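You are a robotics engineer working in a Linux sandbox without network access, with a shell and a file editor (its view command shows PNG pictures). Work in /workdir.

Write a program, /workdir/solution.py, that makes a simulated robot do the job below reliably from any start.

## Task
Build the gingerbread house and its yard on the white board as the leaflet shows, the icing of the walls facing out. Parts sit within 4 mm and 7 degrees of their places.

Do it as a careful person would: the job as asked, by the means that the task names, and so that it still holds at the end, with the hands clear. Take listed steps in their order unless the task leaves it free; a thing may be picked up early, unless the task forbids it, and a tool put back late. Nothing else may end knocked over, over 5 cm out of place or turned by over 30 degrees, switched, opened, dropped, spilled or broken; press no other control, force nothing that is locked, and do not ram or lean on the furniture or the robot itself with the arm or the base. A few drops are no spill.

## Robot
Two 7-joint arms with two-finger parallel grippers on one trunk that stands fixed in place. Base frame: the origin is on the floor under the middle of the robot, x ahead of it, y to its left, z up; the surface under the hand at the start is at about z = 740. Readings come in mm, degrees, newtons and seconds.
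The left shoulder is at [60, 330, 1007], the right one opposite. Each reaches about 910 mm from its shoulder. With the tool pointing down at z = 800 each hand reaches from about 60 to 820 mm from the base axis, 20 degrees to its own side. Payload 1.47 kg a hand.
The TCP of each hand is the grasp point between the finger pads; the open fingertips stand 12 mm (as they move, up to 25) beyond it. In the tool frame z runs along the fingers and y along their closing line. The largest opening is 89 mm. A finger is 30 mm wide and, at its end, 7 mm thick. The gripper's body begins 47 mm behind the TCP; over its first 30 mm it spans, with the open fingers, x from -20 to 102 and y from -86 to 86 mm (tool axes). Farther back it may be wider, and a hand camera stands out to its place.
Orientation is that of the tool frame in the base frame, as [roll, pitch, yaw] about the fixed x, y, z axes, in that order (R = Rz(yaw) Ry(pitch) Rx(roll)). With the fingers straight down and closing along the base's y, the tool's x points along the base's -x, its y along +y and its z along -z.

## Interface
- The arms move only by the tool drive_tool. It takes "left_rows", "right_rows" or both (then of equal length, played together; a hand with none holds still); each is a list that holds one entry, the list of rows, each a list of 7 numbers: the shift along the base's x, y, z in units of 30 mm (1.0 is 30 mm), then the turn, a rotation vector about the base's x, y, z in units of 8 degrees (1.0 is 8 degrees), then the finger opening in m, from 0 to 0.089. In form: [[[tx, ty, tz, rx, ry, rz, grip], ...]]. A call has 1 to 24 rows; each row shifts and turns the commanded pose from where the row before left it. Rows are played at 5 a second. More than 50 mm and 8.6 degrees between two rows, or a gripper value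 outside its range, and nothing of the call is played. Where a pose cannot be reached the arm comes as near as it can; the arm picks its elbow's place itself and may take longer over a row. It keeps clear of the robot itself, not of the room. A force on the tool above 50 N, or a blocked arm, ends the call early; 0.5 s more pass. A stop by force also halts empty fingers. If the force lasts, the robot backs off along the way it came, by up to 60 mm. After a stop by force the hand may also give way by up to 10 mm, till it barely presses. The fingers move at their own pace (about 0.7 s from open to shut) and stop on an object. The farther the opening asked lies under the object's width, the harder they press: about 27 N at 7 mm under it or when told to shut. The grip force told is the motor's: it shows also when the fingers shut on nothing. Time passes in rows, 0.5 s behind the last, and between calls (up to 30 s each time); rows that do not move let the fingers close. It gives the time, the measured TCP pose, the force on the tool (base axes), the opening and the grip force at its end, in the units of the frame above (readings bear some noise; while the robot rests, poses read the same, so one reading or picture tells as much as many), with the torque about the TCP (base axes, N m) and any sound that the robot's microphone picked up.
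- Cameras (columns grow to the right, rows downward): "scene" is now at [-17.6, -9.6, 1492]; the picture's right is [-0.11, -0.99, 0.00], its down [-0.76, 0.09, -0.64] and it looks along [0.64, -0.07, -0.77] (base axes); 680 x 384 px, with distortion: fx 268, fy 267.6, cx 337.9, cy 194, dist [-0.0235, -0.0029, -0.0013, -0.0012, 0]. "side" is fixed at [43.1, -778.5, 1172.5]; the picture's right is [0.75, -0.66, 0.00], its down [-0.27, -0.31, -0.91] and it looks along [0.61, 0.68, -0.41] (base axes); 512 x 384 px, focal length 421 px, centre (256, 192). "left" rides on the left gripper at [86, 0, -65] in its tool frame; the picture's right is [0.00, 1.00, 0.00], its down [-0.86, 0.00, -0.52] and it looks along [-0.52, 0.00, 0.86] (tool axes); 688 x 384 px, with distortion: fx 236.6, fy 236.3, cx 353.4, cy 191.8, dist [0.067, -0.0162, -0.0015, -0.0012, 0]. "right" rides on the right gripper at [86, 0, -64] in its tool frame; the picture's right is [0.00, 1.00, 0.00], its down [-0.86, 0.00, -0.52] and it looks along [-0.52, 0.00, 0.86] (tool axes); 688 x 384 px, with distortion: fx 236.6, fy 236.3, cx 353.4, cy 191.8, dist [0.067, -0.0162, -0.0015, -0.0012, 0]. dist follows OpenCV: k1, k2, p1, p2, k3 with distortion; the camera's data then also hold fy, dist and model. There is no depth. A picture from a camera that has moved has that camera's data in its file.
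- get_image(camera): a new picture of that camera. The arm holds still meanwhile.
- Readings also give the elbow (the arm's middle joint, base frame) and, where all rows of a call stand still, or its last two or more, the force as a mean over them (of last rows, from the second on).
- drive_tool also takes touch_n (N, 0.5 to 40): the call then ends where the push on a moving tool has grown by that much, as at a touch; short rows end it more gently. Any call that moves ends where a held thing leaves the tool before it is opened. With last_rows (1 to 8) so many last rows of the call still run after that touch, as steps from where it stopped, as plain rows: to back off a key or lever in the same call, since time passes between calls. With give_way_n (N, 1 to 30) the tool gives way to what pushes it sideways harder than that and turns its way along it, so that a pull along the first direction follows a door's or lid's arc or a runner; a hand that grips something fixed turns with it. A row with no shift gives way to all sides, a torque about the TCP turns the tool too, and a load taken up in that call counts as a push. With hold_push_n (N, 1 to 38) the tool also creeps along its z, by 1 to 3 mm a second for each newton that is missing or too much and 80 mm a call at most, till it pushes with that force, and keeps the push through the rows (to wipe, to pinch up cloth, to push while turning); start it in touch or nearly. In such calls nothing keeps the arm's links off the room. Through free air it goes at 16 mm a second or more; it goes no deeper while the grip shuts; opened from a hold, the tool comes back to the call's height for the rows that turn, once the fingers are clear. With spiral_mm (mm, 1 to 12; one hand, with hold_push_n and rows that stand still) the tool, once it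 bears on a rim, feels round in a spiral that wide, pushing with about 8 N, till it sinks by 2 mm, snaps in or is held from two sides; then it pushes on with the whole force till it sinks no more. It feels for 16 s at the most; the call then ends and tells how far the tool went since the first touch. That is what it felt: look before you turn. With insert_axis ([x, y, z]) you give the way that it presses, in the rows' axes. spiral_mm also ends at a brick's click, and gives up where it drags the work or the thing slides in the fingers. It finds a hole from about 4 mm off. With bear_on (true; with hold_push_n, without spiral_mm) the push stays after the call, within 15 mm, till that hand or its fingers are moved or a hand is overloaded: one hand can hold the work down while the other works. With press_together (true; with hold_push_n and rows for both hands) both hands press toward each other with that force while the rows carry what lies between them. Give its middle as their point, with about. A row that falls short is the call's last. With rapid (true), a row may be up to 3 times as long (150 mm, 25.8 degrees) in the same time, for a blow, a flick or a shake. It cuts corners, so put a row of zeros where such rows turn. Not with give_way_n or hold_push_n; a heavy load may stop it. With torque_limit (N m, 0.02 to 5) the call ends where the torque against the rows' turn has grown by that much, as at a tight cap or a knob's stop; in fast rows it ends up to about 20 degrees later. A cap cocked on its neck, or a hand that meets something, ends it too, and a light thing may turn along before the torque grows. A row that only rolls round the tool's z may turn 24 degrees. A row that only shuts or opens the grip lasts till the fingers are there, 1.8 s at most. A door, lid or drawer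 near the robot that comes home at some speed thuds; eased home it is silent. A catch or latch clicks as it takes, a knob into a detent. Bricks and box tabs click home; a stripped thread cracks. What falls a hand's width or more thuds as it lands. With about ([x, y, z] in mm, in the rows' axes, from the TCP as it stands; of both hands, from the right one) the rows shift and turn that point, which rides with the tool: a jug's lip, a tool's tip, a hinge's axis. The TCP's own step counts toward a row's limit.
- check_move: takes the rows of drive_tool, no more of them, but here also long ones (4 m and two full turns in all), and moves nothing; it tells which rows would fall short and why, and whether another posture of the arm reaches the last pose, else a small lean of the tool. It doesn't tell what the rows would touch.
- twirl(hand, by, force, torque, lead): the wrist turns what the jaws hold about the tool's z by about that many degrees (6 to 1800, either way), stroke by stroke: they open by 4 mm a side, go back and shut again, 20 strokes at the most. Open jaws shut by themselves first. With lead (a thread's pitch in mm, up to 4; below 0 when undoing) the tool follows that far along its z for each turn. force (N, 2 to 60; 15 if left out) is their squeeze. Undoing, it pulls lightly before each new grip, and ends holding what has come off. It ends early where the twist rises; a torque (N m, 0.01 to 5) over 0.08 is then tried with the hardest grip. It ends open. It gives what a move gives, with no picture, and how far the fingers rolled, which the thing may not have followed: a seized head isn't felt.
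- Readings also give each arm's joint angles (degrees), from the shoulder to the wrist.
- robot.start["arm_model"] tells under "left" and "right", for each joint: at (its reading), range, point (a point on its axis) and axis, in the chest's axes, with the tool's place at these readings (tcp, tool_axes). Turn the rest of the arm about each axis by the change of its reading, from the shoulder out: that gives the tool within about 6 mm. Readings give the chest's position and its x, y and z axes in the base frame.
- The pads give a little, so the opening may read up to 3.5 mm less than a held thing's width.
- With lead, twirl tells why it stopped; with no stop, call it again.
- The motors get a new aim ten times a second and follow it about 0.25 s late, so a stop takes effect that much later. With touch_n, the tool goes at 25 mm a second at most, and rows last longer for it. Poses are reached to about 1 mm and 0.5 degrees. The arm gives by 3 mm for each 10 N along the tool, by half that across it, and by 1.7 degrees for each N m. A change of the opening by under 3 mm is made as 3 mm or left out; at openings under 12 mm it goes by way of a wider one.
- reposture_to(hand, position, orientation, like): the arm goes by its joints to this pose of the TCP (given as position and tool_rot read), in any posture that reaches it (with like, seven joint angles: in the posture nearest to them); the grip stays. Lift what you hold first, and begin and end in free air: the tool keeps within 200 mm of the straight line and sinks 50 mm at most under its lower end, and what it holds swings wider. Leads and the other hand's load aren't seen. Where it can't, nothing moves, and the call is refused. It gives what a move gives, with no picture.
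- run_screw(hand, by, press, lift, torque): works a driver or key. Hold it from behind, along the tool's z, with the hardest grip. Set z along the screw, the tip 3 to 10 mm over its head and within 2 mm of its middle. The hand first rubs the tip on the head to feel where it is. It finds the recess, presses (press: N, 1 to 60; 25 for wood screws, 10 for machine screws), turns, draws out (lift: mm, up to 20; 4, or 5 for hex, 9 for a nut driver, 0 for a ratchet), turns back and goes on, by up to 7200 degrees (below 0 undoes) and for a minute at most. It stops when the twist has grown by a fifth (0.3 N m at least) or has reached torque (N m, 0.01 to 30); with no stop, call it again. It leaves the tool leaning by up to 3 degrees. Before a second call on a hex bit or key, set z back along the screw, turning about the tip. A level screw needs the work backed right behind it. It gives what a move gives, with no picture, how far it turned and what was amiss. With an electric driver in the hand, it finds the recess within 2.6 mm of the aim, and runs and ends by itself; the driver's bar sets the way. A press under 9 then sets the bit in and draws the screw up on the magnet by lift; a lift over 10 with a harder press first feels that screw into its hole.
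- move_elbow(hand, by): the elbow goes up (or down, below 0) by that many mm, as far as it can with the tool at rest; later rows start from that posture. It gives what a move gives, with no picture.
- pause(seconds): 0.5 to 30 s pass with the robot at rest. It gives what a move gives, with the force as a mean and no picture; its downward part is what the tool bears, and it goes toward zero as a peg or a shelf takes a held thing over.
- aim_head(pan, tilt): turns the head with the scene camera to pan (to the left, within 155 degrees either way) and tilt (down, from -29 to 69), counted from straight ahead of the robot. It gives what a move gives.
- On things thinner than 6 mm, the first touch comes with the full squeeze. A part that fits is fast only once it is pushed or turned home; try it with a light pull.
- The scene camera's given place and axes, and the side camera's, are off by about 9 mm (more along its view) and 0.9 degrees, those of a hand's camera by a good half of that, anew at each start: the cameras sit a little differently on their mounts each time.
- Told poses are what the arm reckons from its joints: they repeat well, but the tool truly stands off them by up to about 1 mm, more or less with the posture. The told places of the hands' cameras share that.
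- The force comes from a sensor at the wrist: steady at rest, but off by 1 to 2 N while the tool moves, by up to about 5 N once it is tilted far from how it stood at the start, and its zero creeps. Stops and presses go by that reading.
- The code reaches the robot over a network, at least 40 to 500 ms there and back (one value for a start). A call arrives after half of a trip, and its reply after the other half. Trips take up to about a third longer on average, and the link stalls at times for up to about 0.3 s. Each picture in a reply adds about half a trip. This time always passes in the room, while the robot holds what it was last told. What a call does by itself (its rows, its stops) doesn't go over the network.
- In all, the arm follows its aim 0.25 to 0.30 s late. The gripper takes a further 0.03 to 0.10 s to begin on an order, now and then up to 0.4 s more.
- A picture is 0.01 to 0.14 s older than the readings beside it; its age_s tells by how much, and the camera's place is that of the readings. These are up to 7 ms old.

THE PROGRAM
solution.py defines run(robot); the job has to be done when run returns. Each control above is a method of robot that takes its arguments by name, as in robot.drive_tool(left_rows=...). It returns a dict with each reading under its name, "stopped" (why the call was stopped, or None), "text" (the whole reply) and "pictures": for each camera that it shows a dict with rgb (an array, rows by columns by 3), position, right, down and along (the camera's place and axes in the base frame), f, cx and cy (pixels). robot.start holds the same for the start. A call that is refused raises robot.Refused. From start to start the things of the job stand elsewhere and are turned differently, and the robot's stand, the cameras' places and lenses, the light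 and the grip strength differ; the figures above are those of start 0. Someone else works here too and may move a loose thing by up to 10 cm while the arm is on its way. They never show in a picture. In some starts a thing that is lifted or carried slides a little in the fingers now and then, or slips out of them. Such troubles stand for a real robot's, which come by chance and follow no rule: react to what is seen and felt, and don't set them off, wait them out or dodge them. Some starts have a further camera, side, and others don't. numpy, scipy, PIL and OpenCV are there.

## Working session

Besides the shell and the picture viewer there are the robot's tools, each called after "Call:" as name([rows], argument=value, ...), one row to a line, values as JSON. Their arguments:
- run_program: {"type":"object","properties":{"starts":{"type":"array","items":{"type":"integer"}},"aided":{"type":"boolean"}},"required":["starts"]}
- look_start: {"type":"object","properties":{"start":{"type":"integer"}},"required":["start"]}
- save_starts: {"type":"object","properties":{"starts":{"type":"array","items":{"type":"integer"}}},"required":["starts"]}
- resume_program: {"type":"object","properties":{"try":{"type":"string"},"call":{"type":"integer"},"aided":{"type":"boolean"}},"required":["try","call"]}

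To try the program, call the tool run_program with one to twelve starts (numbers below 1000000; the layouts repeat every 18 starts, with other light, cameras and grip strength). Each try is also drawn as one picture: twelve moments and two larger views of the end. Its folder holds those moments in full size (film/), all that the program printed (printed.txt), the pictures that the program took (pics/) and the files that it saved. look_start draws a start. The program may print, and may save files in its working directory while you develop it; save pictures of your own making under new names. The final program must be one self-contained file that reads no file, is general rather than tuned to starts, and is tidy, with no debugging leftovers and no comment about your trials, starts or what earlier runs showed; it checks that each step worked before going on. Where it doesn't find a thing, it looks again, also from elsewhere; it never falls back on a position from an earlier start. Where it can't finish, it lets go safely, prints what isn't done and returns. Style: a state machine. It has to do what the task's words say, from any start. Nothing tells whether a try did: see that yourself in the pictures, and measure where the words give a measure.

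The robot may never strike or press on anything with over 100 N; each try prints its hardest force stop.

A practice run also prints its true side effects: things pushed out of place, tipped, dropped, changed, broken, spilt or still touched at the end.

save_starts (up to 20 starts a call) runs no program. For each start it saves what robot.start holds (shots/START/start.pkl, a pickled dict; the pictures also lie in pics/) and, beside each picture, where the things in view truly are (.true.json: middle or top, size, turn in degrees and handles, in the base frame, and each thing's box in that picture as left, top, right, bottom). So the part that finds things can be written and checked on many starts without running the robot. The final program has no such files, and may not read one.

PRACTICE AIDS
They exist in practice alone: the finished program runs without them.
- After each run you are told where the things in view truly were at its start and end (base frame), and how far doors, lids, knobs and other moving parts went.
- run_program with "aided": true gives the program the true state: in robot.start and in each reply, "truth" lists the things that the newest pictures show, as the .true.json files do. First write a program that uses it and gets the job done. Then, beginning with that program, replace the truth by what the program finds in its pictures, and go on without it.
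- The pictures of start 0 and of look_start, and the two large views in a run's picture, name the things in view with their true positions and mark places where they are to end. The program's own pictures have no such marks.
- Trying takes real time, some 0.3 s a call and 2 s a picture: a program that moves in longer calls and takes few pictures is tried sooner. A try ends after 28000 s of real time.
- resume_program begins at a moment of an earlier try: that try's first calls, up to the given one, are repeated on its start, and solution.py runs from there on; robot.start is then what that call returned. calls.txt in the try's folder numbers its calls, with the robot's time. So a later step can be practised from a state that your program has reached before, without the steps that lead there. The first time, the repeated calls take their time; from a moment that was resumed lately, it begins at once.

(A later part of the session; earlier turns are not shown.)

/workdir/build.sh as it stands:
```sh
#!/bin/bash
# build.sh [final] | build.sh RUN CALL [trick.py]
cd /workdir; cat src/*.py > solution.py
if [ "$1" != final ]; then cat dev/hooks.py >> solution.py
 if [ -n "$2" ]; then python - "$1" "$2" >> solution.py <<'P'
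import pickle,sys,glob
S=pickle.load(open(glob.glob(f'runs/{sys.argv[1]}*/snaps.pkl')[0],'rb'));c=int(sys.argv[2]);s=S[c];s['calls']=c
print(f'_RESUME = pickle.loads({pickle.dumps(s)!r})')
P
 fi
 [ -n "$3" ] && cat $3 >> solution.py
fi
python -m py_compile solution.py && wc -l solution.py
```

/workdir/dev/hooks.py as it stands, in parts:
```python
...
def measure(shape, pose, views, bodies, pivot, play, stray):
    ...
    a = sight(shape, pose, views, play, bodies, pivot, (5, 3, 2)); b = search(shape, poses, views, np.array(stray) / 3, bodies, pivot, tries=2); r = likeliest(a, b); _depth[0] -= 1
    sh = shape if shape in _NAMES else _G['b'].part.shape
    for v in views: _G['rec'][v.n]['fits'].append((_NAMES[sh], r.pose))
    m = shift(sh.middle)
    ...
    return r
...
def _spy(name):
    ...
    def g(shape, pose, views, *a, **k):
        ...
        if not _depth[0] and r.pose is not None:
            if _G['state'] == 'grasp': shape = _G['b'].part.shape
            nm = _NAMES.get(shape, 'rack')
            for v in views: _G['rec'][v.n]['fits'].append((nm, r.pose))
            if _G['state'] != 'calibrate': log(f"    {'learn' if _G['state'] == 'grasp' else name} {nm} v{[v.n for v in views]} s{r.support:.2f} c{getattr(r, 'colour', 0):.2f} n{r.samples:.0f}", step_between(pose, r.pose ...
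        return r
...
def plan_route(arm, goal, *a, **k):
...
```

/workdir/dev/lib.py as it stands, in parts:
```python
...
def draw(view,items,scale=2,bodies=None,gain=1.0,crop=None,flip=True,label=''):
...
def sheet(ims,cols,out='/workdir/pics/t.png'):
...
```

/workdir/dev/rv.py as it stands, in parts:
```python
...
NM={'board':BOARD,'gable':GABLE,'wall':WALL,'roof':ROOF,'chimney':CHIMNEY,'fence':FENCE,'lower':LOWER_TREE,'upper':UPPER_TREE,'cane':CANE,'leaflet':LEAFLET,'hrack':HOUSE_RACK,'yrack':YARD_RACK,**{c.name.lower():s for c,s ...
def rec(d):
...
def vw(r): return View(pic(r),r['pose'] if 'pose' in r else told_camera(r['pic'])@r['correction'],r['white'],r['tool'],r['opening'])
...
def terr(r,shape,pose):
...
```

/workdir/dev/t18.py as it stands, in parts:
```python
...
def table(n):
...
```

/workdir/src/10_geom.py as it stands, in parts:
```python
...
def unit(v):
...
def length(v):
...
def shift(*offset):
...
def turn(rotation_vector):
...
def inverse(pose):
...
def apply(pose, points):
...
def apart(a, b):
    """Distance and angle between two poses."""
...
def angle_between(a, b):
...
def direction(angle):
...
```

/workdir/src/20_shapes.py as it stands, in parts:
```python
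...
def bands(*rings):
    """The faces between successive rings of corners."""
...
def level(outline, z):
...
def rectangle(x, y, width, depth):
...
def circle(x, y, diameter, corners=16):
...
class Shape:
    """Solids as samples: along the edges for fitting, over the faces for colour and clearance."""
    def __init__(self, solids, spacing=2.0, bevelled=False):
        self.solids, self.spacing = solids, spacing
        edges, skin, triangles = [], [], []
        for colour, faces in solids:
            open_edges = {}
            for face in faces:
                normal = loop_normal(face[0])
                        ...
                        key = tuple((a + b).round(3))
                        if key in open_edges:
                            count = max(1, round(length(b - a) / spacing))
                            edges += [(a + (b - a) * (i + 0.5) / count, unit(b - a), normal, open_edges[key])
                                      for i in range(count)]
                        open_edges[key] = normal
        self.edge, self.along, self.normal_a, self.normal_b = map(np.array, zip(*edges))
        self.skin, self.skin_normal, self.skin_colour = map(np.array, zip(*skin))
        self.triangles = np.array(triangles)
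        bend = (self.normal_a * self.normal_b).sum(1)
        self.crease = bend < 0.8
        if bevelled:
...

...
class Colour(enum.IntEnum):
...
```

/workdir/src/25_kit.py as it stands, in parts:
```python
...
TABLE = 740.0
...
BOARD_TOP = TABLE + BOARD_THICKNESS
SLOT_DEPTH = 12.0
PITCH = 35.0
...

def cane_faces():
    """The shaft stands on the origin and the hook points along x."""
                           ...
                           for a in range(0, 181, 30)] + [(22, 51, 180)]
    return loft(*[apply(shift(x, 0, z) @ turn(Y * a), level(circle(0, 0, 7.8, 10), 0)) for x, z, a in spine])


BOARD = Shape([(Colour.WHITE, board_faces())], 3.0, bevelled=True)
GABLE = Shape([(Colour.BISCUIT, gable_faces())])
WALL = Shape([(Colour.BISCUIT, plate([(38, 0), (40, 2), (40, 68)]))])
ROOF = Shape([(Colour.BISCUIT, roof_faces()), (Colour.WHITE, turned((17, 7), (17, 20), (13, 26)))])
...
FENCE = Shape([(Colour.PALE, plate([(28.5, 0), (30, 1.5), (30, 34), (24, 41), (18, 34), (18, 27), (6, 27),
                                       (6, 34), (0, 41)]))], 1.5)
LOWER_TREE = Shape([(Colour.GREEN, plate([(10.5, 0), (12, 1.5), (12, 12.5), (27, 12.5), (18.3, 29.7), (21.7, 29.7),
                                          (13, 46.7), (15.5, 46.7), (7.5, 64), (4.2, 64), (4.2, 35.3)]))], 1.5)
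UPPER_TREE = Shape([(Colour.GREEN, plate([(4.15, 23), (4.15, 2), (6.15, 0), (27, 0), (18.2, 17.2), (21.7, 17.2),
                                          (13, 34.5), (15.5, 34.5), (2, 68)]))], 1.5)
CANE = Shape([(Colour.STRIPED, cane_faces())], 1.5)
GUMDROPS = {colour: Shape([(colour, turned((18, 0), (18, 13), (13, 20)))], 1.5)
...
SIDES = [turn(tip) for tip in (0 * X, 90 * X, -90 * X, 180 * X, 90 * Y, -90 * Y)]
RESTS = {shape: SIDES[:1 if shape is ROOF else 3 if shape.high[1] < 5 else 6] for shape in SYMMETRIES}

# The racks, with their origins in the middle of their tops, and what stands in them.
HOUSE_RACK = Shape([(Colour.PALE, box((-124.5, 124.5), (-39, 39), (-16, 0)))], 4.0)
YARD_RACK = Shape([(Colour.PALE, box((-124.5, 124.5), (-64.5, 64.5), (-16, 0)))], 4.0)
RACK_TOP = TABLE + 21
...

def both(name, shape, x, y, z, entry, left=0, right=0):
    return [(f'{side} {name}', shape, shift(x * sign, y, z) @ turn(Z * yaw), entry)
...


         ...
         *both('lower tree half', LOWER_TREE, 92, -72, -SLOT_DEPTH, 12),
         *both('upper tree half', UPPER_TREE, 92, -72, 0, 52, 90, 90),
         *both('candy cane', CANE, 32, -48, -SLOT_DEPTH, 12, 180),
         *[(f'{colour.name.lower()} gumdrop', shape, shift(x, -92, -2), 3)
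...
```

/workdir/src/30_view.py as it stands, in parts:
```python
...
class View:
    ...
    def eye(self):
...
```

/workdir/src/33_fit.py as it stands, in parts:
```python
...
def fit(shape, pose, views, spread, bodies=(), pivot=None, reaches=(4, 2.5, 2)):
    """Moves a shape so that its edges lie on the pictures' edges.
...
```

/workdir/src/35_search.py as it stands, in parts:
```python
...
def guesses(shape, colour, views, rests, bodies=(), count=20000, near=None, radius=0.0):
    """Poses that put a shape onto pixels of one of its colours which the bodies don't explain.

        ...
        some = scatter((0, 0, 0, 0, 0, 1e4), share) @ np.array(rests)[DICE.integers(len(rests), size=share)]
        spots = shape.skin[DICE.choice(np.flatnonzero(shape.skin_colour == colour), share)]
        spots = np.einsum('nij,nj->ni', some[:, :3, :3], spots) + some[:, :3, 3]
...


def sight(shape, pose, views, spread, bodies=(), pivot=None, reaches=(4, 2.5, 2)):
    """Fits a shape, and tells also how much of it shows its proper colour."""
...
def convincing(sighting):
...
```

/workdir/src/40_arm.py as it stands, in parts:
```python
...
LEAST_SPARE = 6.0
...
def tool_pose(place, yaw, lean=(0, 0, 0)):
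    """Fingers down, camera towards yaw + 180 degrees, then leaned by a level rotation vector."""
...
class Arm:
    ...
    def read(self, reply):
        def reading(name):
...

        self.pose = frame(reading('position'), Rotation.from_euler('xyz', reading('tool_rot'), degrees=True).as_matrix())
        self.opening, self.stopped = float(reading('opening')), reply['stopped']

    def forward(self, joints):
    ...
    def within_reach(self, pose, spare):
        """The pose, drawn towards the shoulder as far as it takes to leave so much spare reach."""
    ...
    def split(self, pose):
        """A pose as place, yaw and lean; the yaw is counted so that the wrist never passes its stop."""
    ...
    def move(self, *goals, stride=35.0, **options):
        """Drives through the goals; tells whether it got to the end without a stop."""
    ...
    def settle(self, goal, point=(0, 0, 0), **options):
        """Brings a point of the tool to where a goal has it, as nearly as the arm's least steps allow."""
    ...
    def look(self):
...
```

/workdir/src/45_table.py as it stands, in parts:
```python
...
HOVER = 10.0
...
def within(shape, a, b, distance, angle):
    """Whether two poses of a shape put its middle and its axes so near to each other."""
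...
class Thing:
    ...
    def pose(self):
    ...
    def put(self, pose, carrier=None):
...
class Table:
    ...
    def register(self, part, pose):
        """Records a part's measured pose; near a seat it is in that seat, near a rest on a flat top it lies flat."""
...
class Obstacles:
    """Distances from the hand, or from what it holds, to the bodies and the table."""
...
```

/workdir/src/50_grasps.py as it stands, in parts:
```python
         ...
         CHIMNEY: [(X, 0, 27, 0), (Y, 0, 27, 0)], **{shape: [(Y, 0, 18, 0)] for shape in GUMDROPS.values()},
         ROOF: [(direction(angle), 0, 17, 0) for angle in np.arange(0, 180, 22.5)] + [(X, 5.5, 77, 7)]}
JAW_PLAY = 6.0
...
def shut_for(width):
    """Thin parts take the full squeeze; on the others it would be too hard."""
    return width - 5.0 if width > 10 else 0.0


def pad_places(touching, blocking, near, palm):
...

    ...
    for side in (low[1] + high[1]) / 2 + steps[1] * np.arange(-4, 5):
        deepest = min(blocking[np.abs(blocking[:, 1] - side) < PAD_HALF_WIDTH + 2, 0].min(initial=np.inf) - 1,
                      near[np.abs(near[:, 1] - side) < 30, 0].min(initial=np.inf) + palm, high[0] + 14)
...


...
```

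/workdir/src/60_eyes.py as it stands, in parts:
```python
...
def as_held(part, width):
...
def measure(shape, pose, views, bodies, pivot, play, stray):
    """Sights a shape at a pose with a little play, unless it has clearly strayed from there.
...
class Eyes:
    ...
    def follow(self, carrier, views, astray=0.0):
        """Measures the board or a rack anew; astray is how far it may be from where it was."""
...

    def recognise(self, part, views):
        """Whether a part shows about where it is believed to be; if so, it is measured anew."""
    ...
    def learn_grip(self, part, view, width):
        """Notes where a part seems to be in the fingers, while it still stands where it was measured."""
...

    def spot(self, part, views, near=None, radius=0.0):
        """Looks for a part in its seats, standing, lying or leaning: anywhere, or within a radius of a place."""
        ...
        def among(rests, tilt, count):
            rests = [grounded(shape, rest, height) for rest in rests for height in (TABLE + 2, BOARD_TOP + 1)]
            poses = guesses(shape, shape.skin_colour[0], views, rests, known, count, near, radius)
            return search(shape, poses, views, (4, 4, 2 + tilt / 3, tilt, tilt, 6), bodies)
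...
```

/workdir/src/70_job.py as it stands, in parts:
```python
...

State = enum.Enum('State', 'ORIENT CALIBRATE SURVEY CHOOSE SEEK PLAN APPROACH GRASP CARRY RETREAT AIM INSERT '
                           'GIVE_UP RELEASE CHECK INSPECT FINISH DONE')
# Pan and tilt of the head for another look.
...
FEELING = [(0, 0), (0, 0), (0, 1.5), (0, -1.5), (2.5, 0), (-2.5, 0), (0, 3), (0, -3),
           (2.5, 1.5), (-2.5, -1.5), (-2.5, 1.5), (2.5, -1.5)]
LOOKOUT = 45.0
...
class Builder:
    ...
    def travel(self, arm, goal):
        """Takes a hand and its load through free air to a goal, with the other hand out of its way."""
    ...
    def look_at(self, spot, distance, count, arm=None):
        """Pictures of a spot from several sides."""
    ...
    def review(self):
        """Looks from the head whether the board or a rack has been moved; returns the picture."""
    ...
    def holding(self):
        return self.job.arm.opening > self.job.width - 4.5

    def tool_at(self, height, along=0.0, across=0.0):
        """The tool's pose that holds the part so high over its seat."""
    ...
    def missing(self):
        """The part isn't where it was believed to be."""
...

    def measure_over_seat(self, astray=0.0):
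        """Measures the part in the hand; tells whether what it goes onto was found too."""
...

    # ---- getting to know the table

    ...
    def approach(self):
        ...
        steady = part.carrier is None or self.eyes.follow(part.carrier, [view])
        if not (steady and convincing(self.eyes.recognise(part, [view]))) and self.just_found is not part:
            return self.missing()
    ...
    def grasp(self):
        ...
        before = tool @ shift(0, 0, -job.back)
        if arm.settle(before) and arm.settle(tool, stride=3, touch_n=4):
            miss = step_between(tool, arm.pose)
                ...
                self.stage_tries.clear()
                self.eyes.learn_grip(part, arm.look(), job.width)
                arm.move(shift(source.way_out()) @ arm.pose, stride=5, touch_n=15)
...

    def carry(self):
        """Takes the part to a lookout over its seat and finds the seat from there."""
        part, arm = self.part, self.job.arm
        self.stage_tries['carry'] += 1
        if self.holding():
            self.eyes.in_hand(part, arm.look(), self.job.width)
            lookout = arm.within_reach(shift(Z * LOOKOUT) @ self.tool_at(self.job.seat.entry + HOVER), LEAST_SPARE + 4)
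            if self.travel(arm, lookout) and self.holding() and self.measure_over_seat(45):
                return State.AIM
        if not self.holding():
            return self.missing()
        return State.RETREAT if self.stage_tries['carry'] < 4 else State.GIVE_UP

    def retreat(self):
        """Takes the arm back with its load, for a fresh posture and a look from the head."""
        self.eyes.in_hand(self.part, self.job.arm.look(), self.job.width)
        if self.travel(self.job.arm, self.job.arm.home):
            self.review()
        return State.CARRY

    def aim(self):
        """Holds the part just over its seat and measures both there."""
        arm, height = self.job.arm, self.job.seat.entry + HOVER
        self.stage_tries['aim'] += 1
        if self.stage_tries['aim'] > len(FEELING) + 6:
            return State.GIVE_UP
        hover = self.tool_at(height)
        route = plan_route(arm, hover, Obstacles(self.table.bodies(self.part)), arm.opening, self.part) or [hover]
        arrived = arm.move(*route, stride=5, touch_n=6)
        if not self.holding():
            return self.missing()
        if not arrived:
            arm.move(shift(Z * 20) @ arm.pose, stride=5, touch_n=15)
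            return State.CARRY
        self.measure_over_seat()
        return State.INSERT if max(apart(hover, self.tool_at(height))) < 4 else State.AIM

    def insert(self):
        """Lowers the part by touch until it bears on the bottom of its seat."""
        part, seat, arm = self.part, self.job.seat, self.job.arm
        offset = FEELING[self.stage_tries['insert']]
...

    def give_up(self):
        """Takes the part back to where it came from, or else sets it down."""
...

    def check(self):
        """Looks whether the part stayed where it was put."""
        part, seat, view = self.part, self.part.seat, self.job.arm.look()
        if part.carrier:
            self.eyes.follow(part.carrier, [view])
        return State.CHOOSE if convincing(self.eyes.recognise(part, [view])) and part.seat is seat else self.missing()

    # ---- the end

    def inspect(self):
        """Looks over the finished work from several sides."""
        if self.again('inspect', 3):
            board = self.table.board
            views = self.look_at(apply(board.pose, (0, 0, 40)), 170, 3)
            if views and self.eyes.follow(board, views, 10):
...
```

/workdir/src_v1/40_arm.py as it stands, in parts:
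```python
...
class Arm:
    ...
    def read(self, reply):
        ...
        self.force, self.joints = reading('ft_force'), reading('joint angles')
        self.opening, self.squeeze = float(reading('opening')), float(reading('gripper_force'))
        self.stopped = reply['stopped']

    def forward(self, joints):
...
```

View /workdir/pics/t.png

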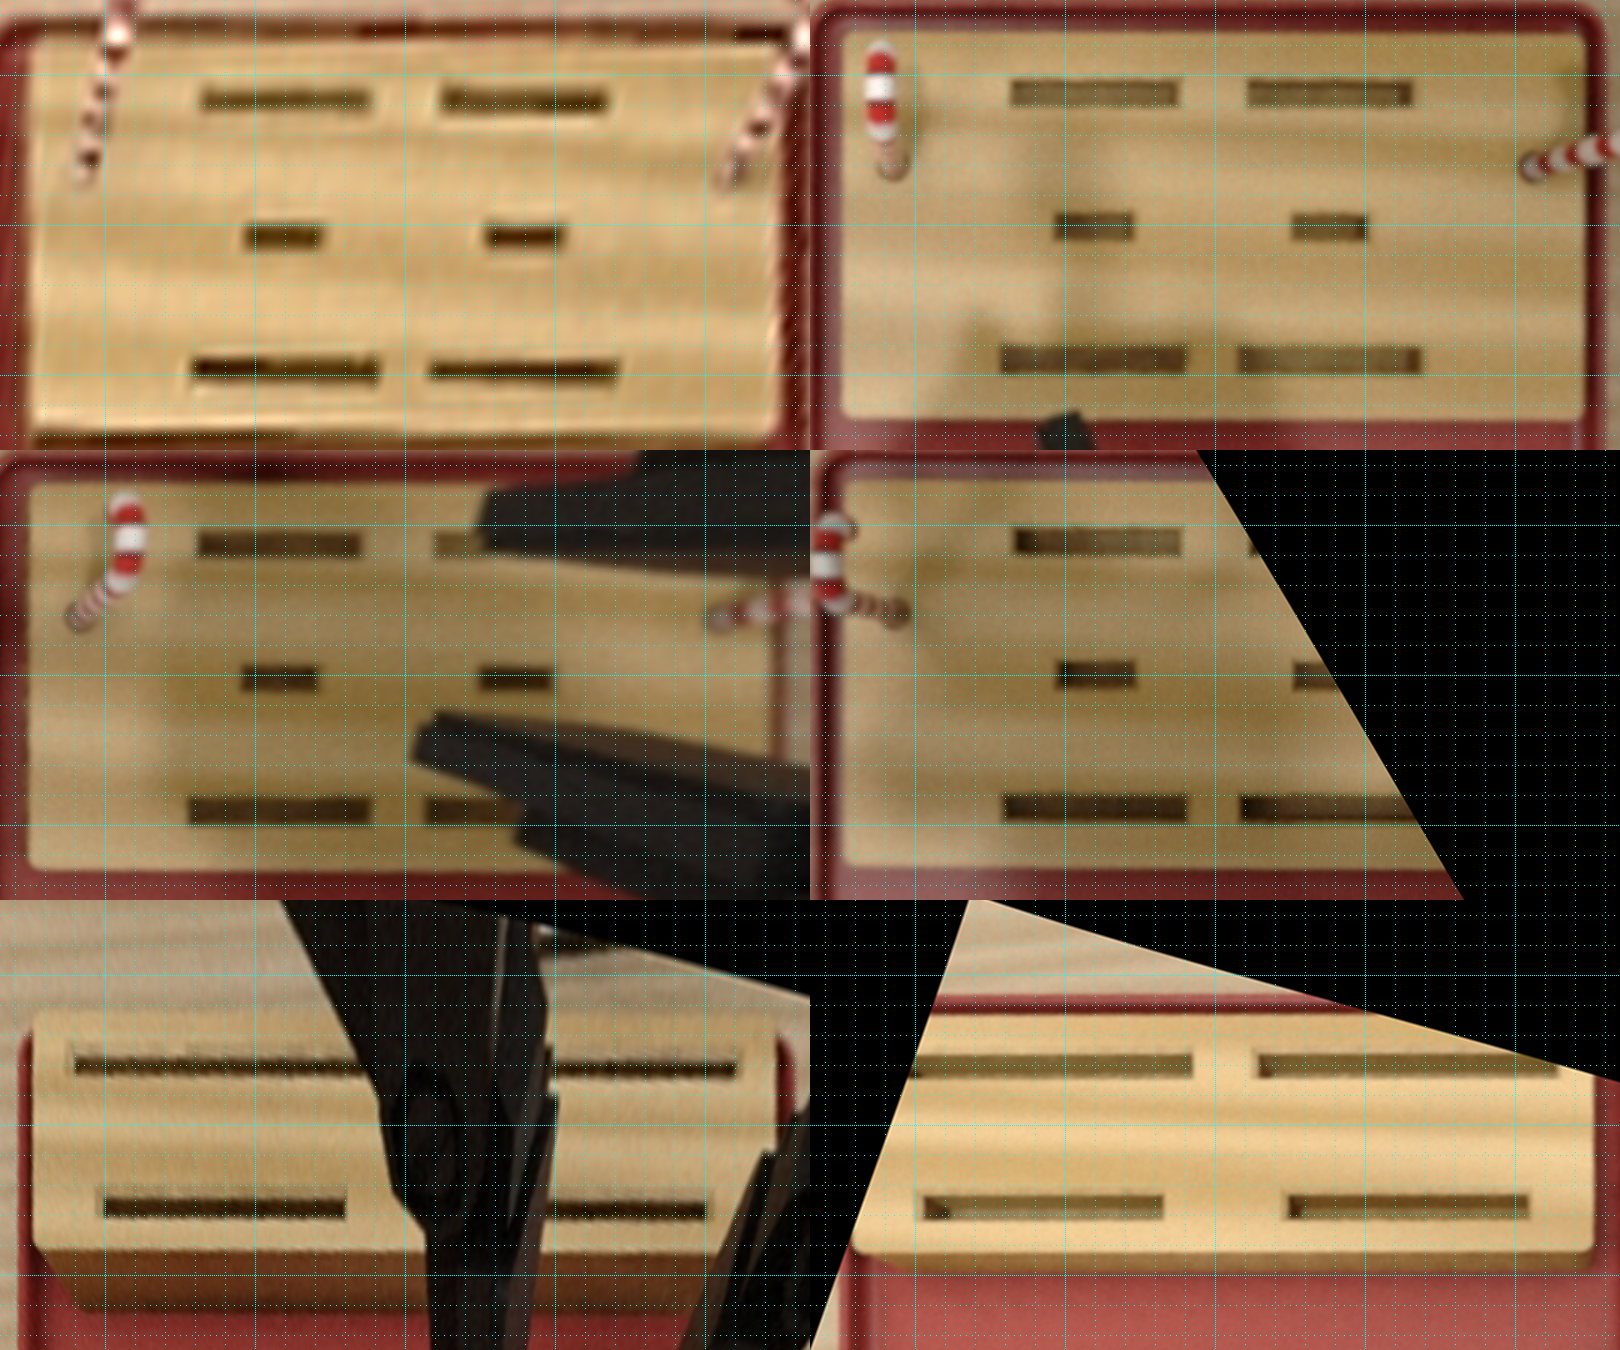

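```bash
cd /workdir && cat > dev/ed.py <<'E'
def sub(f,a,b):
    f='/workdir/'+f;s=open(f).read(); assert s.count(a)>=1,(f,a); open(f,'w').write(s.replace(a,b))
def cut(f,a,b,new):
    f='/workdir/'+f;s=open(f).read();i=s.index(a);j=s.index(b,i) if b else len(s);open(f,'w').write(s[:i]+new+s[j:])
E
cd dev && python - <<'P'
from ed import *
f='src/20_shapes.py'
sub(f,'''        edges, skin, triangles = [], [], []
        for colour, faces in solids:
            open_edges = {}
''','''        edges, skin, triangles, open_edges = [], [], [], {}
        for colour, faces in solids:
''')
sub(f,'''                        if key in open_edges:
                            count = max(1, round(length(b - a) / spacing))
                            edges += [(a + (b - a) * (i + 0.5) / count, unit(b - a), normal, open_edges[key])
                                      for i in range(count)]
                        open_edges[key] = normal
        self.edge, self.along, self.normal_a, self.normal_b = map(np.array, zip(*edges))
''','''                        if key in open_edges:
                            other_normal, other_colour = open_edges.pop(key)
                            count = max(1, round(length(b - a) / spacing))
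                            edges += [(a + (b - a) * (i + 0.5) / count, unit(b - a), normal, other_normal,
                                       colour != other_colour) for i in range(count)]
                        else:
                            open_edges[key] = normal, colour
        self.edge, self.along, self.normal_a, self.normal_b, painted = map(np.array, zip(*edges))
''')
sub(f,"self.crease = bend < 0.8","self.crease = painted | (bend < 0.8)")
f='src/25_kit.py'
sub(f,"SLOT_DEPTH = 12.0","SLOT_DEPTH = 11.0")
cut(f,'def cane_faces','BOARD = Shape','''def cane_solids(H=58.5, B=5.6, R=10.0, F=2.5, D=7.8):
    """The shaft stands on the origin and the hook points along x."""
    spine = [shift(0, 0, H - B * i) for i in range(10, 0, -1)]
    spine += [shift(R, 0, H) @ turn(Y * angle) @ shift(-R, 0, 0) for angle in range(0, 181, 30)]
    foot, *rings = [level(circle(0, 0, 4.5, 10), 0)] + [apply(pose, level(circle(0, 0, D, 10), 0)) for pose in spine]
    stripes = [bands(*pair) for pair in zip(rings, rings[1:])]
    return [(Colour.WHITE, [[foot[::-1]]] + bands(foot, rings[0]) + sum(stripes[::2], [])),
            (Colour.TRAY, [[rings[-1]]] + sum(stripes[1::2], []))]


''')
sub(f,"CANE = Shape([(Colour.STRIPED, cane_faces())], 1.5)","CANE = Shape(cane_solids(), 1.5)")
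cut(f,"# The racks, with","def both",'''

def rack(width, depth, standing):
    """A rack with its origin in the middle of its top, from the parts that stand in it."""
    holes = [circle(*pose[:2, 3], 9.6, 12) if shape is CANE else
             rectangle(*pose[:2, 3], np.ptp(shape.edge[shape.edge[:, 2] < 11, 0]) + 1.6, 8.6) for shape, pose in standing]
    outline = rectangle(0, 0, width, depth)
    faces = [[level(outline, 0)] + [level(hole[::-1], 0) for hole in holes], [level(outline[::-1], -16)]]
    faces += [face for loop in [outline] + [hole[::-1] for hole in holes] for face in bands(level(loop, -16), level(loop, 0))]
    return Shape([(Colour.PALE, faces)], 3.0)


HOUSE_PARTS = [(GABLE, shift(x, 24, -12)) for x in (62, -62)] + [(WALL, shift(x, -24, -12)) for x in (-62, 62)]
YARD_PARTS = [(shape, shift(x, y, -12)) for shape, y in ((FENCE, -45), (LOWER_TREE, 0), (UPPER_TREE, 45))
              for x in (-40, 40)] + [(CANE, shift(x, 20, -16) @ turn(Z * 90)) for x in (-108, 108)]
HOUSE_RACK, YARD_RACK = rack(249, 78, HOUSE_PARTS), rack(249, 129, YARD_PARTS)
RACKED = {HOUSE_RACK: HOUSE_PARTS, YARD_RACK: YARD_PARTS}
RACK_TOP = TABLE + 21
TRAY_FLOOR = TABLE + 5
TRAY_SPANS = {HOUSE_RACK: (-242, 54), YARD_RACK: (-177, 78)}


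''')
sub(f,"SYMMETRIES}\n\n\n\ndef rack","SYMMETRIES}\n\n\ndef rack")
P
cat > t32.py <<'E'
from rv import *
C=[]
for run,ids,st in(('015_start2',range(175,181),0),('015_start5',range(183,189),0),('015_start2',range(162,168),1),('015_start10',range(219,225),1)):
    R=rec(run);P=[p for i in ids for n,p in R[i]['fits'] if n=='cane' and (abs(p[2,2])>.9)==st]
    r=R[ids[-1]];V=[vw(R[i]) for i in ids];B=[(NM[n],q) for n,q in r['bodies'] if n!='cane']
    P=max((sight(CANE,p,V,(2,2,1,1,1,2),B) for p in P),key=merit);print(P[1:],terr(r,CANE,P.pose),angle_between(Z,P.pose[:3,2]));C+=[(P.pose,[v],B) for v in V]
def sc(**k):
    sh=Shape(cane_solids(**k),1.5);F=[fit(sh,p,V,(1,1,1,1,1,1),B,None,(2.5,2)) for p,V,B in C];return sum(f.support*f.samples for f in F)/sum(f.samples for f in F)
for k,vs in dict(H=(56,57,58,59,60,61),B=(5.5,5.6,5.7,5.8),R=(9,9.5,10,10.5,11),D=(7.4,7.8,8.2)).items(): print(k,[(v,round(sc(**{k:v}),3)) for v in vs],flush=True)
ims=[draw(V[0],[(CANE,fit(CANE,p,V,(1,1,1,1,1,1),B).pose)],4,bodies=B,crop=(400,400),gain=1.1) for p,V,B in C[::3]];sheet(ims,4)
E
python t32.py
```

```text
(0.7039110068451538, 0.908899081988667, 1457.2234108440946) [ 1.4  -1.21 -0.58] 89.83893810682109
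(0.7182457016134824, 0.9056833588782308, 1449.9053090331358) [ 0.15  0.81 -1.  ] 88.99626867986728
(0.6388383815115135, 0.3291008747282334, 1104.2979217016432) [ 0.58 -0.43 -1.12] 3.6428854337498713
(0.737184228994789, 0.35713747101572324, 1088.751376468363) [ 0.61 -0.17 -0.94] 3.4955519589216277
H [(56, 0.683), (57, 0.713), (58, 0.71), (59, 0.714), (60, 0.709), (61, 0.673)]
B [(5.5, 0.711), (5.6, 0.715), (5.7, 0.706), (5.8, 0.701)]
R [(9, 0.696), (9.5, 0.712), (10, 0.715), (10.5, 0.707), (11, 0.691)]
D [(7.4, 0.724), (7.8, 0.715), (8.2, 0.698)]
```

View /workdir/pics/t.png

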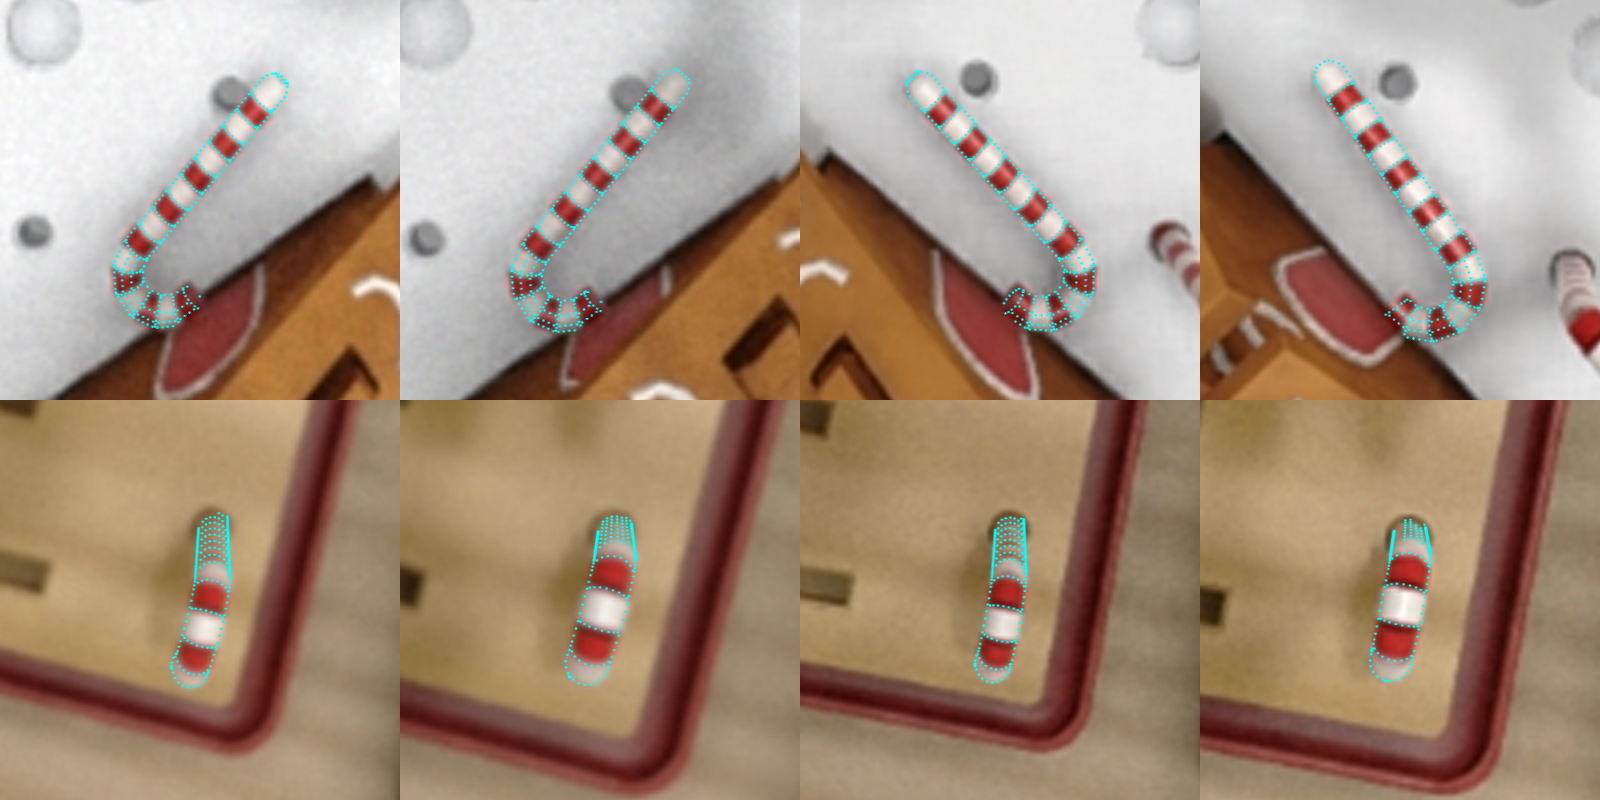

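```bash
cd /workdir/dev && python - <<'P'
from ed import *
f='src/25_kit.py'
sub(f,"def cane_solids(H=58.5, B=5.6, R=10.0, F=2.5, D=7.8):","def cane_solids():")
sub(f,"shift(0, 0, H - B * i)","shift(0, 0, 58.5 - 5.6 * i)")
sub(f,"shift(R, 0, H) @ turn(Y * angle) @ shift(-R, 0, 0)","shift(10, 0, 58.5) @ turn(Y * angle) @ shift(-10, 0, 0)")
sub(f,"circle(0, 0, D, 10)","circle(0, 0, 7.8, 10)")
sub(f,"shift(x, 20, -16) @ turn(Z * 90))","shift(x, 20, -16) @ turn(Z * 90) @ turn(Y * 2))")
sub(f,"*both('candy cane', CANE, 32, -48, -SLOT_DEPTH, 12, 180)","*both('candy cane', CANE, 32, -48, -12, 12, 180)")
sub(f,"UPPER_TREE, 92, -72, 0, 52","UPPER_TREE, 92, -72, 1, 52")
f='src/35_search.py'
sub(f,"np.flatnonzero(shape.skin_colour == colour), share)","np.flatnonzero((shape.skin_colour == colour) | (shape is CANE)), share)")
f='src/40_arm.py'
sub(f,"        self.opening, self.stopped = float(reading('opening')), reply['stopped']\n","        self.opening, self.squeeze = float(reading('opening')), float(reading('gripper_force'))\n        self.stopped = reply['stopped']\n")
f='src/50_grasps.py'
sub(f,"ROOF: [(direction(angle), 0, 17, 0) for angle in np.arange(0, 180, 22.5)] + [(X, 5.5, 77, 7)]}","ROOF: [(direction(angle), 0, 17, abs(angle) / 10) for angle in (0, 15, -15, 30, -30)] + [(X, 5.5, 77, 7)]}")
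sub(f,"    return width - 5.0 if width > 10 else 0.0","    return 0.0 if width < 10 else width - 3 if width == 18 else width - 5")
sub(f,".min(initial=np.inf) - 1,",".min(initial=np.inf) - 2,")
f='src/60_eyes.py'
cut(f,"    def recognise(","    def spot(",'''    def recognise(self, part, views, trusting=False):
        """Sights a part about where it is believed to be and measures it anew; tells whether it shows there.

        If trusting, a part in a seat is taken to be in it or gone, and not askew.
        """
        shape, pose, bodies = part.shape, part.pose, self.table.bodies(part)
        play = (0.2, 0.2, 0.1, 0.5, 0.1, 0.5)
        if not part.seat:
            found = measure(shape, pose, views, bodies, shift(part.middle), (3, 3, 0.05, 0.05, 0.05, 3), (15, 15, 0, 0, 0, 12))
        elif trusting:
            found = sight(shape, pose, views, play, bodies, pose, (5, 3, 2))
        else:
            found = measure(shape, pose, views, bodies, pose, play, (4, 4, 5, 6, 6, 6))
        if convincing(found):
            self.table.register(part, found.pose)
        return found

    def note_grip(self, part, view, width):
        """Notes where a part, whose place in the fingers is known, seems to be from that hand's camera."""
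        found = sight(as_held(part, width), part.pose, [view], (1, 0.5, 1.5, 0.1, 0.7, 0.1), self.table.bodies(part),
                      part.carrier.pose, (5, 3, 2))
        self.semblance = inverse(part.pose) @ found.pose if found.support > 0.5 else np.eye(4)

    def slid_pose(self, part, views, width):
        """The pose of a part in the fingers if it has slid or turned there, else None.

        The first of the views is that of the hand which holds it.
        """
        arm, shape = part.carrier, as_held(part, width)
        semblance, slack = (self.semblance, (1.2, 1.2)) if len(views) == 1 else (np.eye(4), (2.5, 2))
        swivel = 5.0 * (part.shape is ROOF)
        found = measure(shape, part.pose @ semblance, views, self.table.bodies(part) + views[0].fingers, arm.pose,
                        np.array([3, 0.5, 3, 0.3 + swivel, 3, 0.3 + swivel]) * 0.1 * len(views) ** 2,
                        (3, 0, 8, swivel, 8, swivel))
        pose = found.pose @ inverse(semblance)
        return pose if found.support > 0.5 and not within(shape, pose, part.pose, *slack) else None

''')
sub(f,"guesses(shape, shape.skin_colour[0], views","guesses(shape, Colour.STRIPED if shape is CANE else shape.skin_colour[0], views")
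f='src/70_job.py'
sub(f,"GRASP CARRY RETREAT AIM INSERT '\n                           'GIVE_UP","GRASP CARRY SHOW RETREAT AIM '\n                           'INSERT GIVE_UP")
sub(f,"        return self.job.arm.opening > self.job.width - 4.5","        return self.job.arm.squeeze > 2 and self.job.arm.opening > self.job.width - 4.5")
cut(f,"    def measure_over_seat","    # ---- getting to know",'''    def needs_showing(self, view):
        """Follows the part in the fingers. A thin one is seen edge-on there, which can't tell how it has slid."""
        pose = self.eyes.slid_pose(self.part, [view], self.job.width)
        if pose is not None and self.job.width > 10:
            self.part.put(pose, self.job.arm)
        return pose is not None and self.job.width < 10 and self.stage_tries['show'] < 2

    def follow_seat(self, view, astray=0.0):
        """Measures what the part goes onto; tells whether that was found."""
        carrier = self.job.seat.carrier
        carrier = carrier and (carrier.carrier or carrier)
        return not carrier or self.eyes.follow(carrier, [view]) or bool(astray) and self.eyes.follow(carrier, [view], astray)

''')
sub(f,"convincing(self.eyes.recognise(part, [view]))) and self.just_found","convincing(self.eyes.recognise(part, [view], True))) and self.just_found")
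sub(f,"        if arm.settle(before) and arm.settle(tool, stride=3, touch_n=4):","        if arm.settle(before) and (arm.settle(tool, stride=3, touch_n=4) or max(apart(arm.pose, tool)) < 2.5):")
sub(f,"self.eyes.learn_grip(","self.eyes.note_grip(")
cut(f,"    def carry(","    def give_up(",'''    def carry(self):
        """Takes the part to a lookout over its seat and finds the seat from there."""
        arm = self.job.arm
        if self.holding():
            if self.needs_showing(arm.look()):
                return State.SHOW
            lookout = arm.within_reach(shift(Z * LOOKOUT) @ self.tool_at(self.job.seat.entry + HOVER), LEAST_SPARE + 4)
            if self.travel(arm, lookout) and self.holding() and self.follow_seat(arm.look(), 45):
                return State.AIM
        if not self.holding():
            return self.missing()
        self.stage_tries['carry'] += 1
        return State.RETREAT if self.stage_tries['carry'] < 4 else State.GIVE_UP

    def show(self):
        """Holds the part up to the other hand's camera, which sees from the side how it sits in the fingers."""
        part, arm = self.part, self.job.arm
        other = self.arms[arm is self.arms[0]]
        self.stage_tries['show'] += 1
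        lean = np.r_[arm.split(arm.pose)[4:] @ turn(Z * (arm.split(arm.pose)[3] - 180))[:3, :3]]
        if self.travel(arm, tool_pose((390, 70 * arm.sign, 1020), 180, lean)) and self.holding():
            side_on = tool_pose((0, 0, 0), 90 * arm.sign, 55 * arm.sign * X)
            other.grip = 89.0
            if other.move(shift(part.middle - apply(side_on, (10, 0, 170))) @ side_on):
                views = [arm.look(), other.look()]
                pose = self.eyes.slid_pose(part, views, self.job.width)
                if pose is not None:
                    part.put(pose, arm)
                self.eyes.note_grip(part, views[0], self.job.width)
            other.move(other.home)
        return State.CARRY

    def retreat(self):
        """Takes the arm back with its load, for a fresh posture and a look from the head."""
        if self.travel(self.job.arm, self.job.arm.home):
            self.review()
        return State.CARRY

    def aim(self):
        """Holds the part just over its seat and measures both there."""
        arm, height = self.job.arm, self.job.seat.entry + HOVER
        self.stage_tries['aim'] += 1
        if self.stage_tries['aim'] > len(FEELING) + 8:
            return State.GIVE_UP
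        hover = self.tool_at(height)
        route = plan_route(arm, hover, Obstacles(self.table.bodies(self.part)), arm.opening, self.part) or [hover]
        arrived = arm.move(*route, stride=5, touch_n=6)
        if not self.holding():
            return self.missing()
        if not arrived:
            arm.move(shift(Z * 20) @ arm.pose, stride=5, touch_n=15)
            return State.SHOW if self.stage_tries['show'] < 4 else State.CARRY
        view = arm.look()
        if self.needs_showing(view):
            return State.SHOW
        self.follow_seat(view)
        return State.INSERT if max(apart(hover, self.tool_at(height))) < 4 else State.AIM

    def insert(self):
        """Lowers the part by touch until it bears on the bottom of its seat."""
        part, seat, arm = self.part, self.job.seat, self.job.arm
        offset, touched = FEELING[self.stage_tries['insert']], False
        self.stage_tries['insert'] += 1
        for height in [seat.entry + 4] + [height for height in (33, 16) if height < seat.entry]:
            if not arm.settle(self.tool_at(height, *offset), part.local[:3, 3], stride=3, touch_n=4):
                break
        for force in (3.5, 7):
            if self.holding() and self.height() > 1.5:
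                arm.move(shift(-seat.axis * (self.height() + 6)) @ arm.pose, stride=1.4, touch_n=force)
                touched |= bool(arm.stopped)
        if not self.holding():
            return self.missing()
        if touched and abs(self.height()) < 4.5:
            return State.RELEASE
        arm.move(shift(seat.axis * (seat.entry + HOVER - self.height())) @ arm.pose, stride=4, touch_n=15)
        if self.stage_tries['insert'] in (1, 6) and self.job.width < 10:
            return State.SHOW
        return State.AIM if self.stage_tries['insert'] < len(FEELING) else State.GIVE_UP

''')
cut(f,"    def check(","    # ---- the end",'''    def check(self):
        """Looks whether the part stayed where it was put; in doubt also from other sides."""
        part, arm, seat, pose = self.part, self.job.arm, self.part.seat, self.part.pose
        views = []
        for more in (lambda: [arm.look()], lambda: self.look_at(part.middle, 130, 2, arm)):
            self.table.register(part, pose)
            views += more()
            if part.carrier:
                self.eyes.follow(part.carrier, views)
            if convincing(self.eyes.recognise(part, views)) and part.seat is seat:
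                return State.CHOOSE
        return self.missing()

''')
f='dev/hooks.py'
sub(f,"    sh = shape if shape in _NAMES","    sh = shape if shape in _NAMES")
sub(f,"'learn' if _G['state'] == 'grasp' else name","'learn' if _G['state'] in ('grasp', 'show') else 'seen' if _G['state'] == 'approach' and name == 'sight' else name")
sub(f,"if _G['state'] == 'grasp': shape","if _G['state'] in ('grasp', 'show'): shape")
P
cd ..; ./build.sh; cd dev; python t18.py 0 1 2 3 4 5 6 7 8 > a.txt & python t18.py 9 10 11 12 13 14 15 16 17 > b.txt; wait; cat a.txt b.txt
```

```text
2020 solution.py
0 30 dg:l3(20,20) wg:l12(50,50) lw:l3(20,20) rw:l5(30,30) lr:l6(0,35) rr:r7(20,40) c:r2(0,0) lf:r3(10,10) rf:r3(10,10) llth:r1(0,0) rlth:r1(0,0) luth:r4(0,0) ruth:r4(0,0) lcc:r3(2,0) rcc:r4(2,0) rg:r6(0,0) yg:r9(30,30) pg:r6(0,0)
1 28 dg:l2(10,10) wg:l4(30,30) lw:l2(10,10) rw:l3(20,20) lr:l6(0,35) rr:l10(50,50) c:r2(0,0) lf:r3(10,10) rf:r3(10,10) llth:r1(0,0) rlth:r1(0,0) luth:r4(0,0) ruth:r4(0,0) lcc:r3(2,0) rcc:r4(2,0) rg:r6(0,0) yg:r8(20,20) pg:r7(0,0)
2 38 dg:l1(0,0) wg:l2(10,10) lw:l1(0,0) rw:l2(0,0) lr:l7(0,35) rr:l8(30,38) c:r2(10,10) lf:r3(10,10) rf:r3(10,10) llth:r1(0,0) rlth:r1(0,0) luth:r4(0,0) ruth:r4(0,0) lcc:r3(2,0) rcc:r4(2,0) rg:r7(0,0) yg:r6(0,0) pg:r7(0,0)
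3 21 dg:l8(10,10)w76 wg:NONE[787. 410.] lw:l3(20,20) rw:l5(20,20) lr:l6(10,36) rr:l10(50,58) c:r3(20,20) lf:r7(30,30) rf:r3(10,10) llth:r2(10,10) rlth:r1(0,0) luth:r6(10,10) ruth:r5(0,0) lcc:r5(8,10) rcc:r5(8,10) rg:r6(0,0) yg:r6(0,0) pg:r9(30,30)
4 34 dg:l1(0,0) wg:l3(30,30) lw:l1(0,0) rw:l2(10,10) lr:l8(0,35) rr:l8(30,38) c:l2(10,10) lf:r4(20,20) rf:r3(10,10) llth:r1(0,0) rlth:r1(0,0) luth:r4(0,0) ruth:r4(0,0) lcc:r3(2,0) rcc:r4(2,0) rg:r7(0,0) yg:r8(10,10) pg:r10(0,0)
5 42 dg:l1(0,0) wg:l2(20,20) lw:l1(0,0) rw:l2(10,10) lr:l8(10,36) rr:r7(20,40) c:r2(0,0) lf:r3(10,10) rf:r3(10,10) llth:r1(0,0) rlth:r1(0,0) luth:r4(0,0) ruth:r4(0,0) lcc:r3(2,0) rcc:r4(2,0) rg:r6(0,0) yg:r7(0,0) pg:r6(0,0)
6 51 dg:l1(0,0) wg:l1(0,0) lw:l1(0,0) rw:l1(0,0) lr:l6(10,36) rr:l6(10,36) c:r2(0,0) lf:l3(10,10) rf:r3(10,10) llth:r1(0,0) rlth:r1(0,0) luth:r4(0,0) ruth:r4(0,0) lcc:r3(2,0) rcc:r4(2,0) rg:r7(0,0) yg:r6(0,0) pg:l6(0,0)
7 47 dg:l2(10,10) wg:l2(10,10) lw:l1(0,0) rw:l1(0,0) lr:l8(0,35) rr:l8(30,38) c:r2(0,0) lf:r3(10,10) rf:r3(10,10) llth:r1(0,0) rlth:r1(0,0) luth:r4(0,0) ruth:r4(0,0) lcc:r3(2,0) rcc:r4(2,0) rg:r6(0,0) yg:r6(0,0) pg:NONE[730. -35.]
8 37 dg:l1(0,0) wg:l2(10,10) lw:l1(0,0) rw:l2(0,0) lr:l8(0,35) rr:r8(10,34) c:r2(0,0) lf:r3(10,10) rf:r3(10,10) llth:r1(0,0) rlth:r1(0,0) luth:r4(0,0) ruth:r4(0,0) lcc:r3(2,0) rcc:r4(2,0) rg:r6(0,0) yg:r6(0,0) pg:r6(0,0)
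9 40 dg:l1(0,0) wg:l2(10,10) lw:l1(0,0) rw:l2(10,10) lr:l7(0,35) rr:r6(0,35) c:r2(0,0) lf:r3(10,10) rf:r3(10,10) llth:r1(0,0) rlth:r1(0,0) luth:r4(0,0) ruth:r4(0,0) lcc:r3(2,0) rcc:r4(2,0) rg:r6(0,0) yg:r6(0,0) pg:l6(0,0)
10 44 dg:l1(0,0) wg:l1(0,0) lw:l1(0,0) rw:l1(0,0) lr:l7(0,35) rr:r7(10,36) c:r2(20,20) lf:r3(10,10) rf:r3(10,10) llth:r1(0,0) rlth:r1(0,0) luth:r4(0,0) ruth:r4(0,0) lcc:r3(2,0) rcc:r4(2,0) rg:r7(0,0) yg:r6(0,0) pg:r6(0,0)
11 33 dg:l1(0,0) wg:l2(0,0) lw:l1(0,0) rw:l1(0,0) lr:l6(0,35) rr:r6(10,36) c:r3(20,20) lf:r3(10,10) rf:r3(10,10) llth:r1(0,0) rlth:r1(0,0) luth:r4(0,0) ruth:r4(0,0) lcc:r3(2,0) rcc:r4(2,0) rg:r6(0,0) yg:r8(20,20) pg:r6(0,0)
12 34 dg:l2(0,0) wg:l2(10,10) lw:l1(0,0) rw:l2(0,0) lr:l7(0,35) rr:l8(30,38) c:l2(0,0) lf:r3(10,10) rf:r3(10,10) llth:r1(0,0) rlth:r1(0,0) luth:r4(0,0) ruth:r4(0,0) lcc:r3(2,0) rcc:r4(2,0) rg:r6(0,0) yg:r6(0,0) pg:r6(0,0)
13 41 dg:l1(0,0) wg:l2(10,10) lw:l1(0,0) rw:l1(0,0) lr:l6(0,35) rr:l7(20,40) c:l2(0,0) lf:l3(10,10) rf:r3(10,10) llth:r1(0,0) rlth:r1(0,0) luth:r4(0,0) ruth:r4(0,0) lcc:r3(2,0) rcc:r4(2,0) rg:NONE[740. 585.] yg:r6(0,0) pg:l6(0,0)
14 35 dg:l2(10,10) wg:NONE[732. 390.] lw:l2(10,10) rw:l3(20,20) lr:l6(0,35) rr:r8(30,38) c:r2(10,10) lf:r3(20,20) rf:r3(10,10) llth:r1(0,0) rlth:r1(0,0) luth:r4(0,0) ruth:r4(0,0) lcc:r3(2,0) rcc:r4(2,0) rg:r8(0,0) yg:r6(0,0) pg:r9(30,30)
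15 19 dg:l8(10,10)w76 wg:NONE[816. 419.] lw:l3(20,20) rw:l5(20,20) lr:l7(20,40) rr:l8(30,38) c:l3(20,20) lf:l11(50,50) rf:r3(10,10) llth:r3(30,30) rlth:r1(0,0) luth:r9(40,40) ruth:r5(0,0) lcc:NONE[ 735. -177.] rcc:r7(2,0) rg:r8(10,10) yg:r8(20,20) pg:r6(0,0)
16 41 dg:l1(0,0) wg:l1(0,0) lw:l1(0,0) rw:l1(0,0) lr:l6(0,35) rr:r6(10,36) c:l2(0,0) lf:r3(10,10) rf:r3(10,10) llth:r1(0,0) rlth:r1(0,0) luth:r4(0,0) ruth:r4(0,0) lcc:r3(2,0) rcc:r4(2,0) rg:r6(0,0) yg:r6(0,0) pg:r8(10,10)
17 33 dg:l1(0,0) wg:l3(30,30) lw:l2(0,0) rw:l3(20,20) lr:l6(0,35) rr:r7(0,35) c:r2(0,0) lf:r3(10,10) rf:r3(10,10) llth:r1(0,0) rlth:r1(0,0) luth:r4(0,0) ruth:r4(0,0) lcc:r3(2,0) rcc:r4(2,0) rg:r6(0,0) yg:r7(10,10) pg:l6(0,0)
```

```bash
cd /workdir; ./build.sh 015_start5 560; sed -n '558,563p' runs/015_start5/calls.txt | cut -c1-150
```

```text
2021 solution.py
558 1062.2 s drive_tool
559 1064.4 s drive_tool
560 1064.5 s get_image
561 1070.6 s drive_tool
562 1070.7 s get_image
563 1074.5 s drive_tool
```

Call:
resume_program(try="015_start5", call=560, aided=true)

```text
start 5: the program ran to its end; ended at 1835 s after 328 calls; force stops 0; side effects: none; picture: runs/016_start5/film.png
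truly, at the start (base frame, mm): snow board middle [547.0, -71.0, 749.0], turned -103.0 degrees; window gable middle [709.0, 344.0, 802.0], turned -102.0 degrees; door gable middle [683.0, 223.0, 802.0], turned -102.0 degrees; gingerbread wall middle [662.0, 354.0, 783.0], turned -102.0 degrees; gingerbread roof middle [539.0, 381.0, 758.0], turned -102.0 degrees; tree lower half middle [565.0, -345.0, 781.0], turned -90.0 degrees; tree upper half middle [610.0, -345.0, 783.0], turned -90.0 degrees; biscuit fence middle [520.0, -345.0, 769.0], turned -90.0 degrees; candy cane middle [596.0, -277.0, 782.0], turned 0.0 degrees; gingerbread wall middle [636.0, 233.0, 783.0], turned -102.0 degrees; gingerbread roof middle [515.0, 260.0, 758.0], turned -55.0 degrees; tree lower half middle [565.0, -425.0, 781.0], turned -90.0 degrees; tree upper half middle [610.0, -425.0, 783.0], turned -90.0 degrees; biscuit fence middle [520.0, -425.0, 769.0], turned -90.0 degrees; candy cane middle [596.0, -493.0, 782.0], turned 0.0 degrees; biscuit chimney middle [366.0, -99.0, 762.0], turned -168.0 degrees
truly, at the end (base frame, mm): snow board middle [547.0, -71.0, 749.0], turned -103.0 degrees; window gable middle [630.0, -90.0, 800.0], turned 77.0 degrees; door gable middle [543.0, -70.0, 800.0], turned -103.0 degrees; gingerbread wall middle [597.0, -35.0, 781.0], turned 167.0 degrees; gingerbread roof middle [596.0, -40.0, 842.0], turned 77.0 degrees; tree lower half middle [496.0, 35.0, 779.0], turned 77.0 degrees; tree upper half middle [496.0, 35.0, 793.0], turned -13.0 degrees; biscuit fence middle [609.0, 26.0, 768.0], turned -13.0 degrees; candy cane middle [509.0, -18.0, 782.0], turned 77.0 degrees; gingerbread wall middle [576.0, -126.0, 781.0], turned -13.0 degrees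; gingerbread roof middle [577.0, -120.0, 842.0], turned -103.0 degrees; tree lower half middle [456.0, -145.0, 779.0], turned 77.0 degrees; tree upper half middle [456.0, -146.0, 793.0], turned -13.0 degrees; biscuit fence middle [561.0, -186.0, 768.0], turned -13.0 degrees; candy cane middle [489.0, -104.0, 782.0], turned -103.0 degrees; biscuit chimney middle [586.0, -80.0, 875.0], turned -103.0 degrees
Not in place: red gumdrop, yellow gumdrop, purple gumdrop
```

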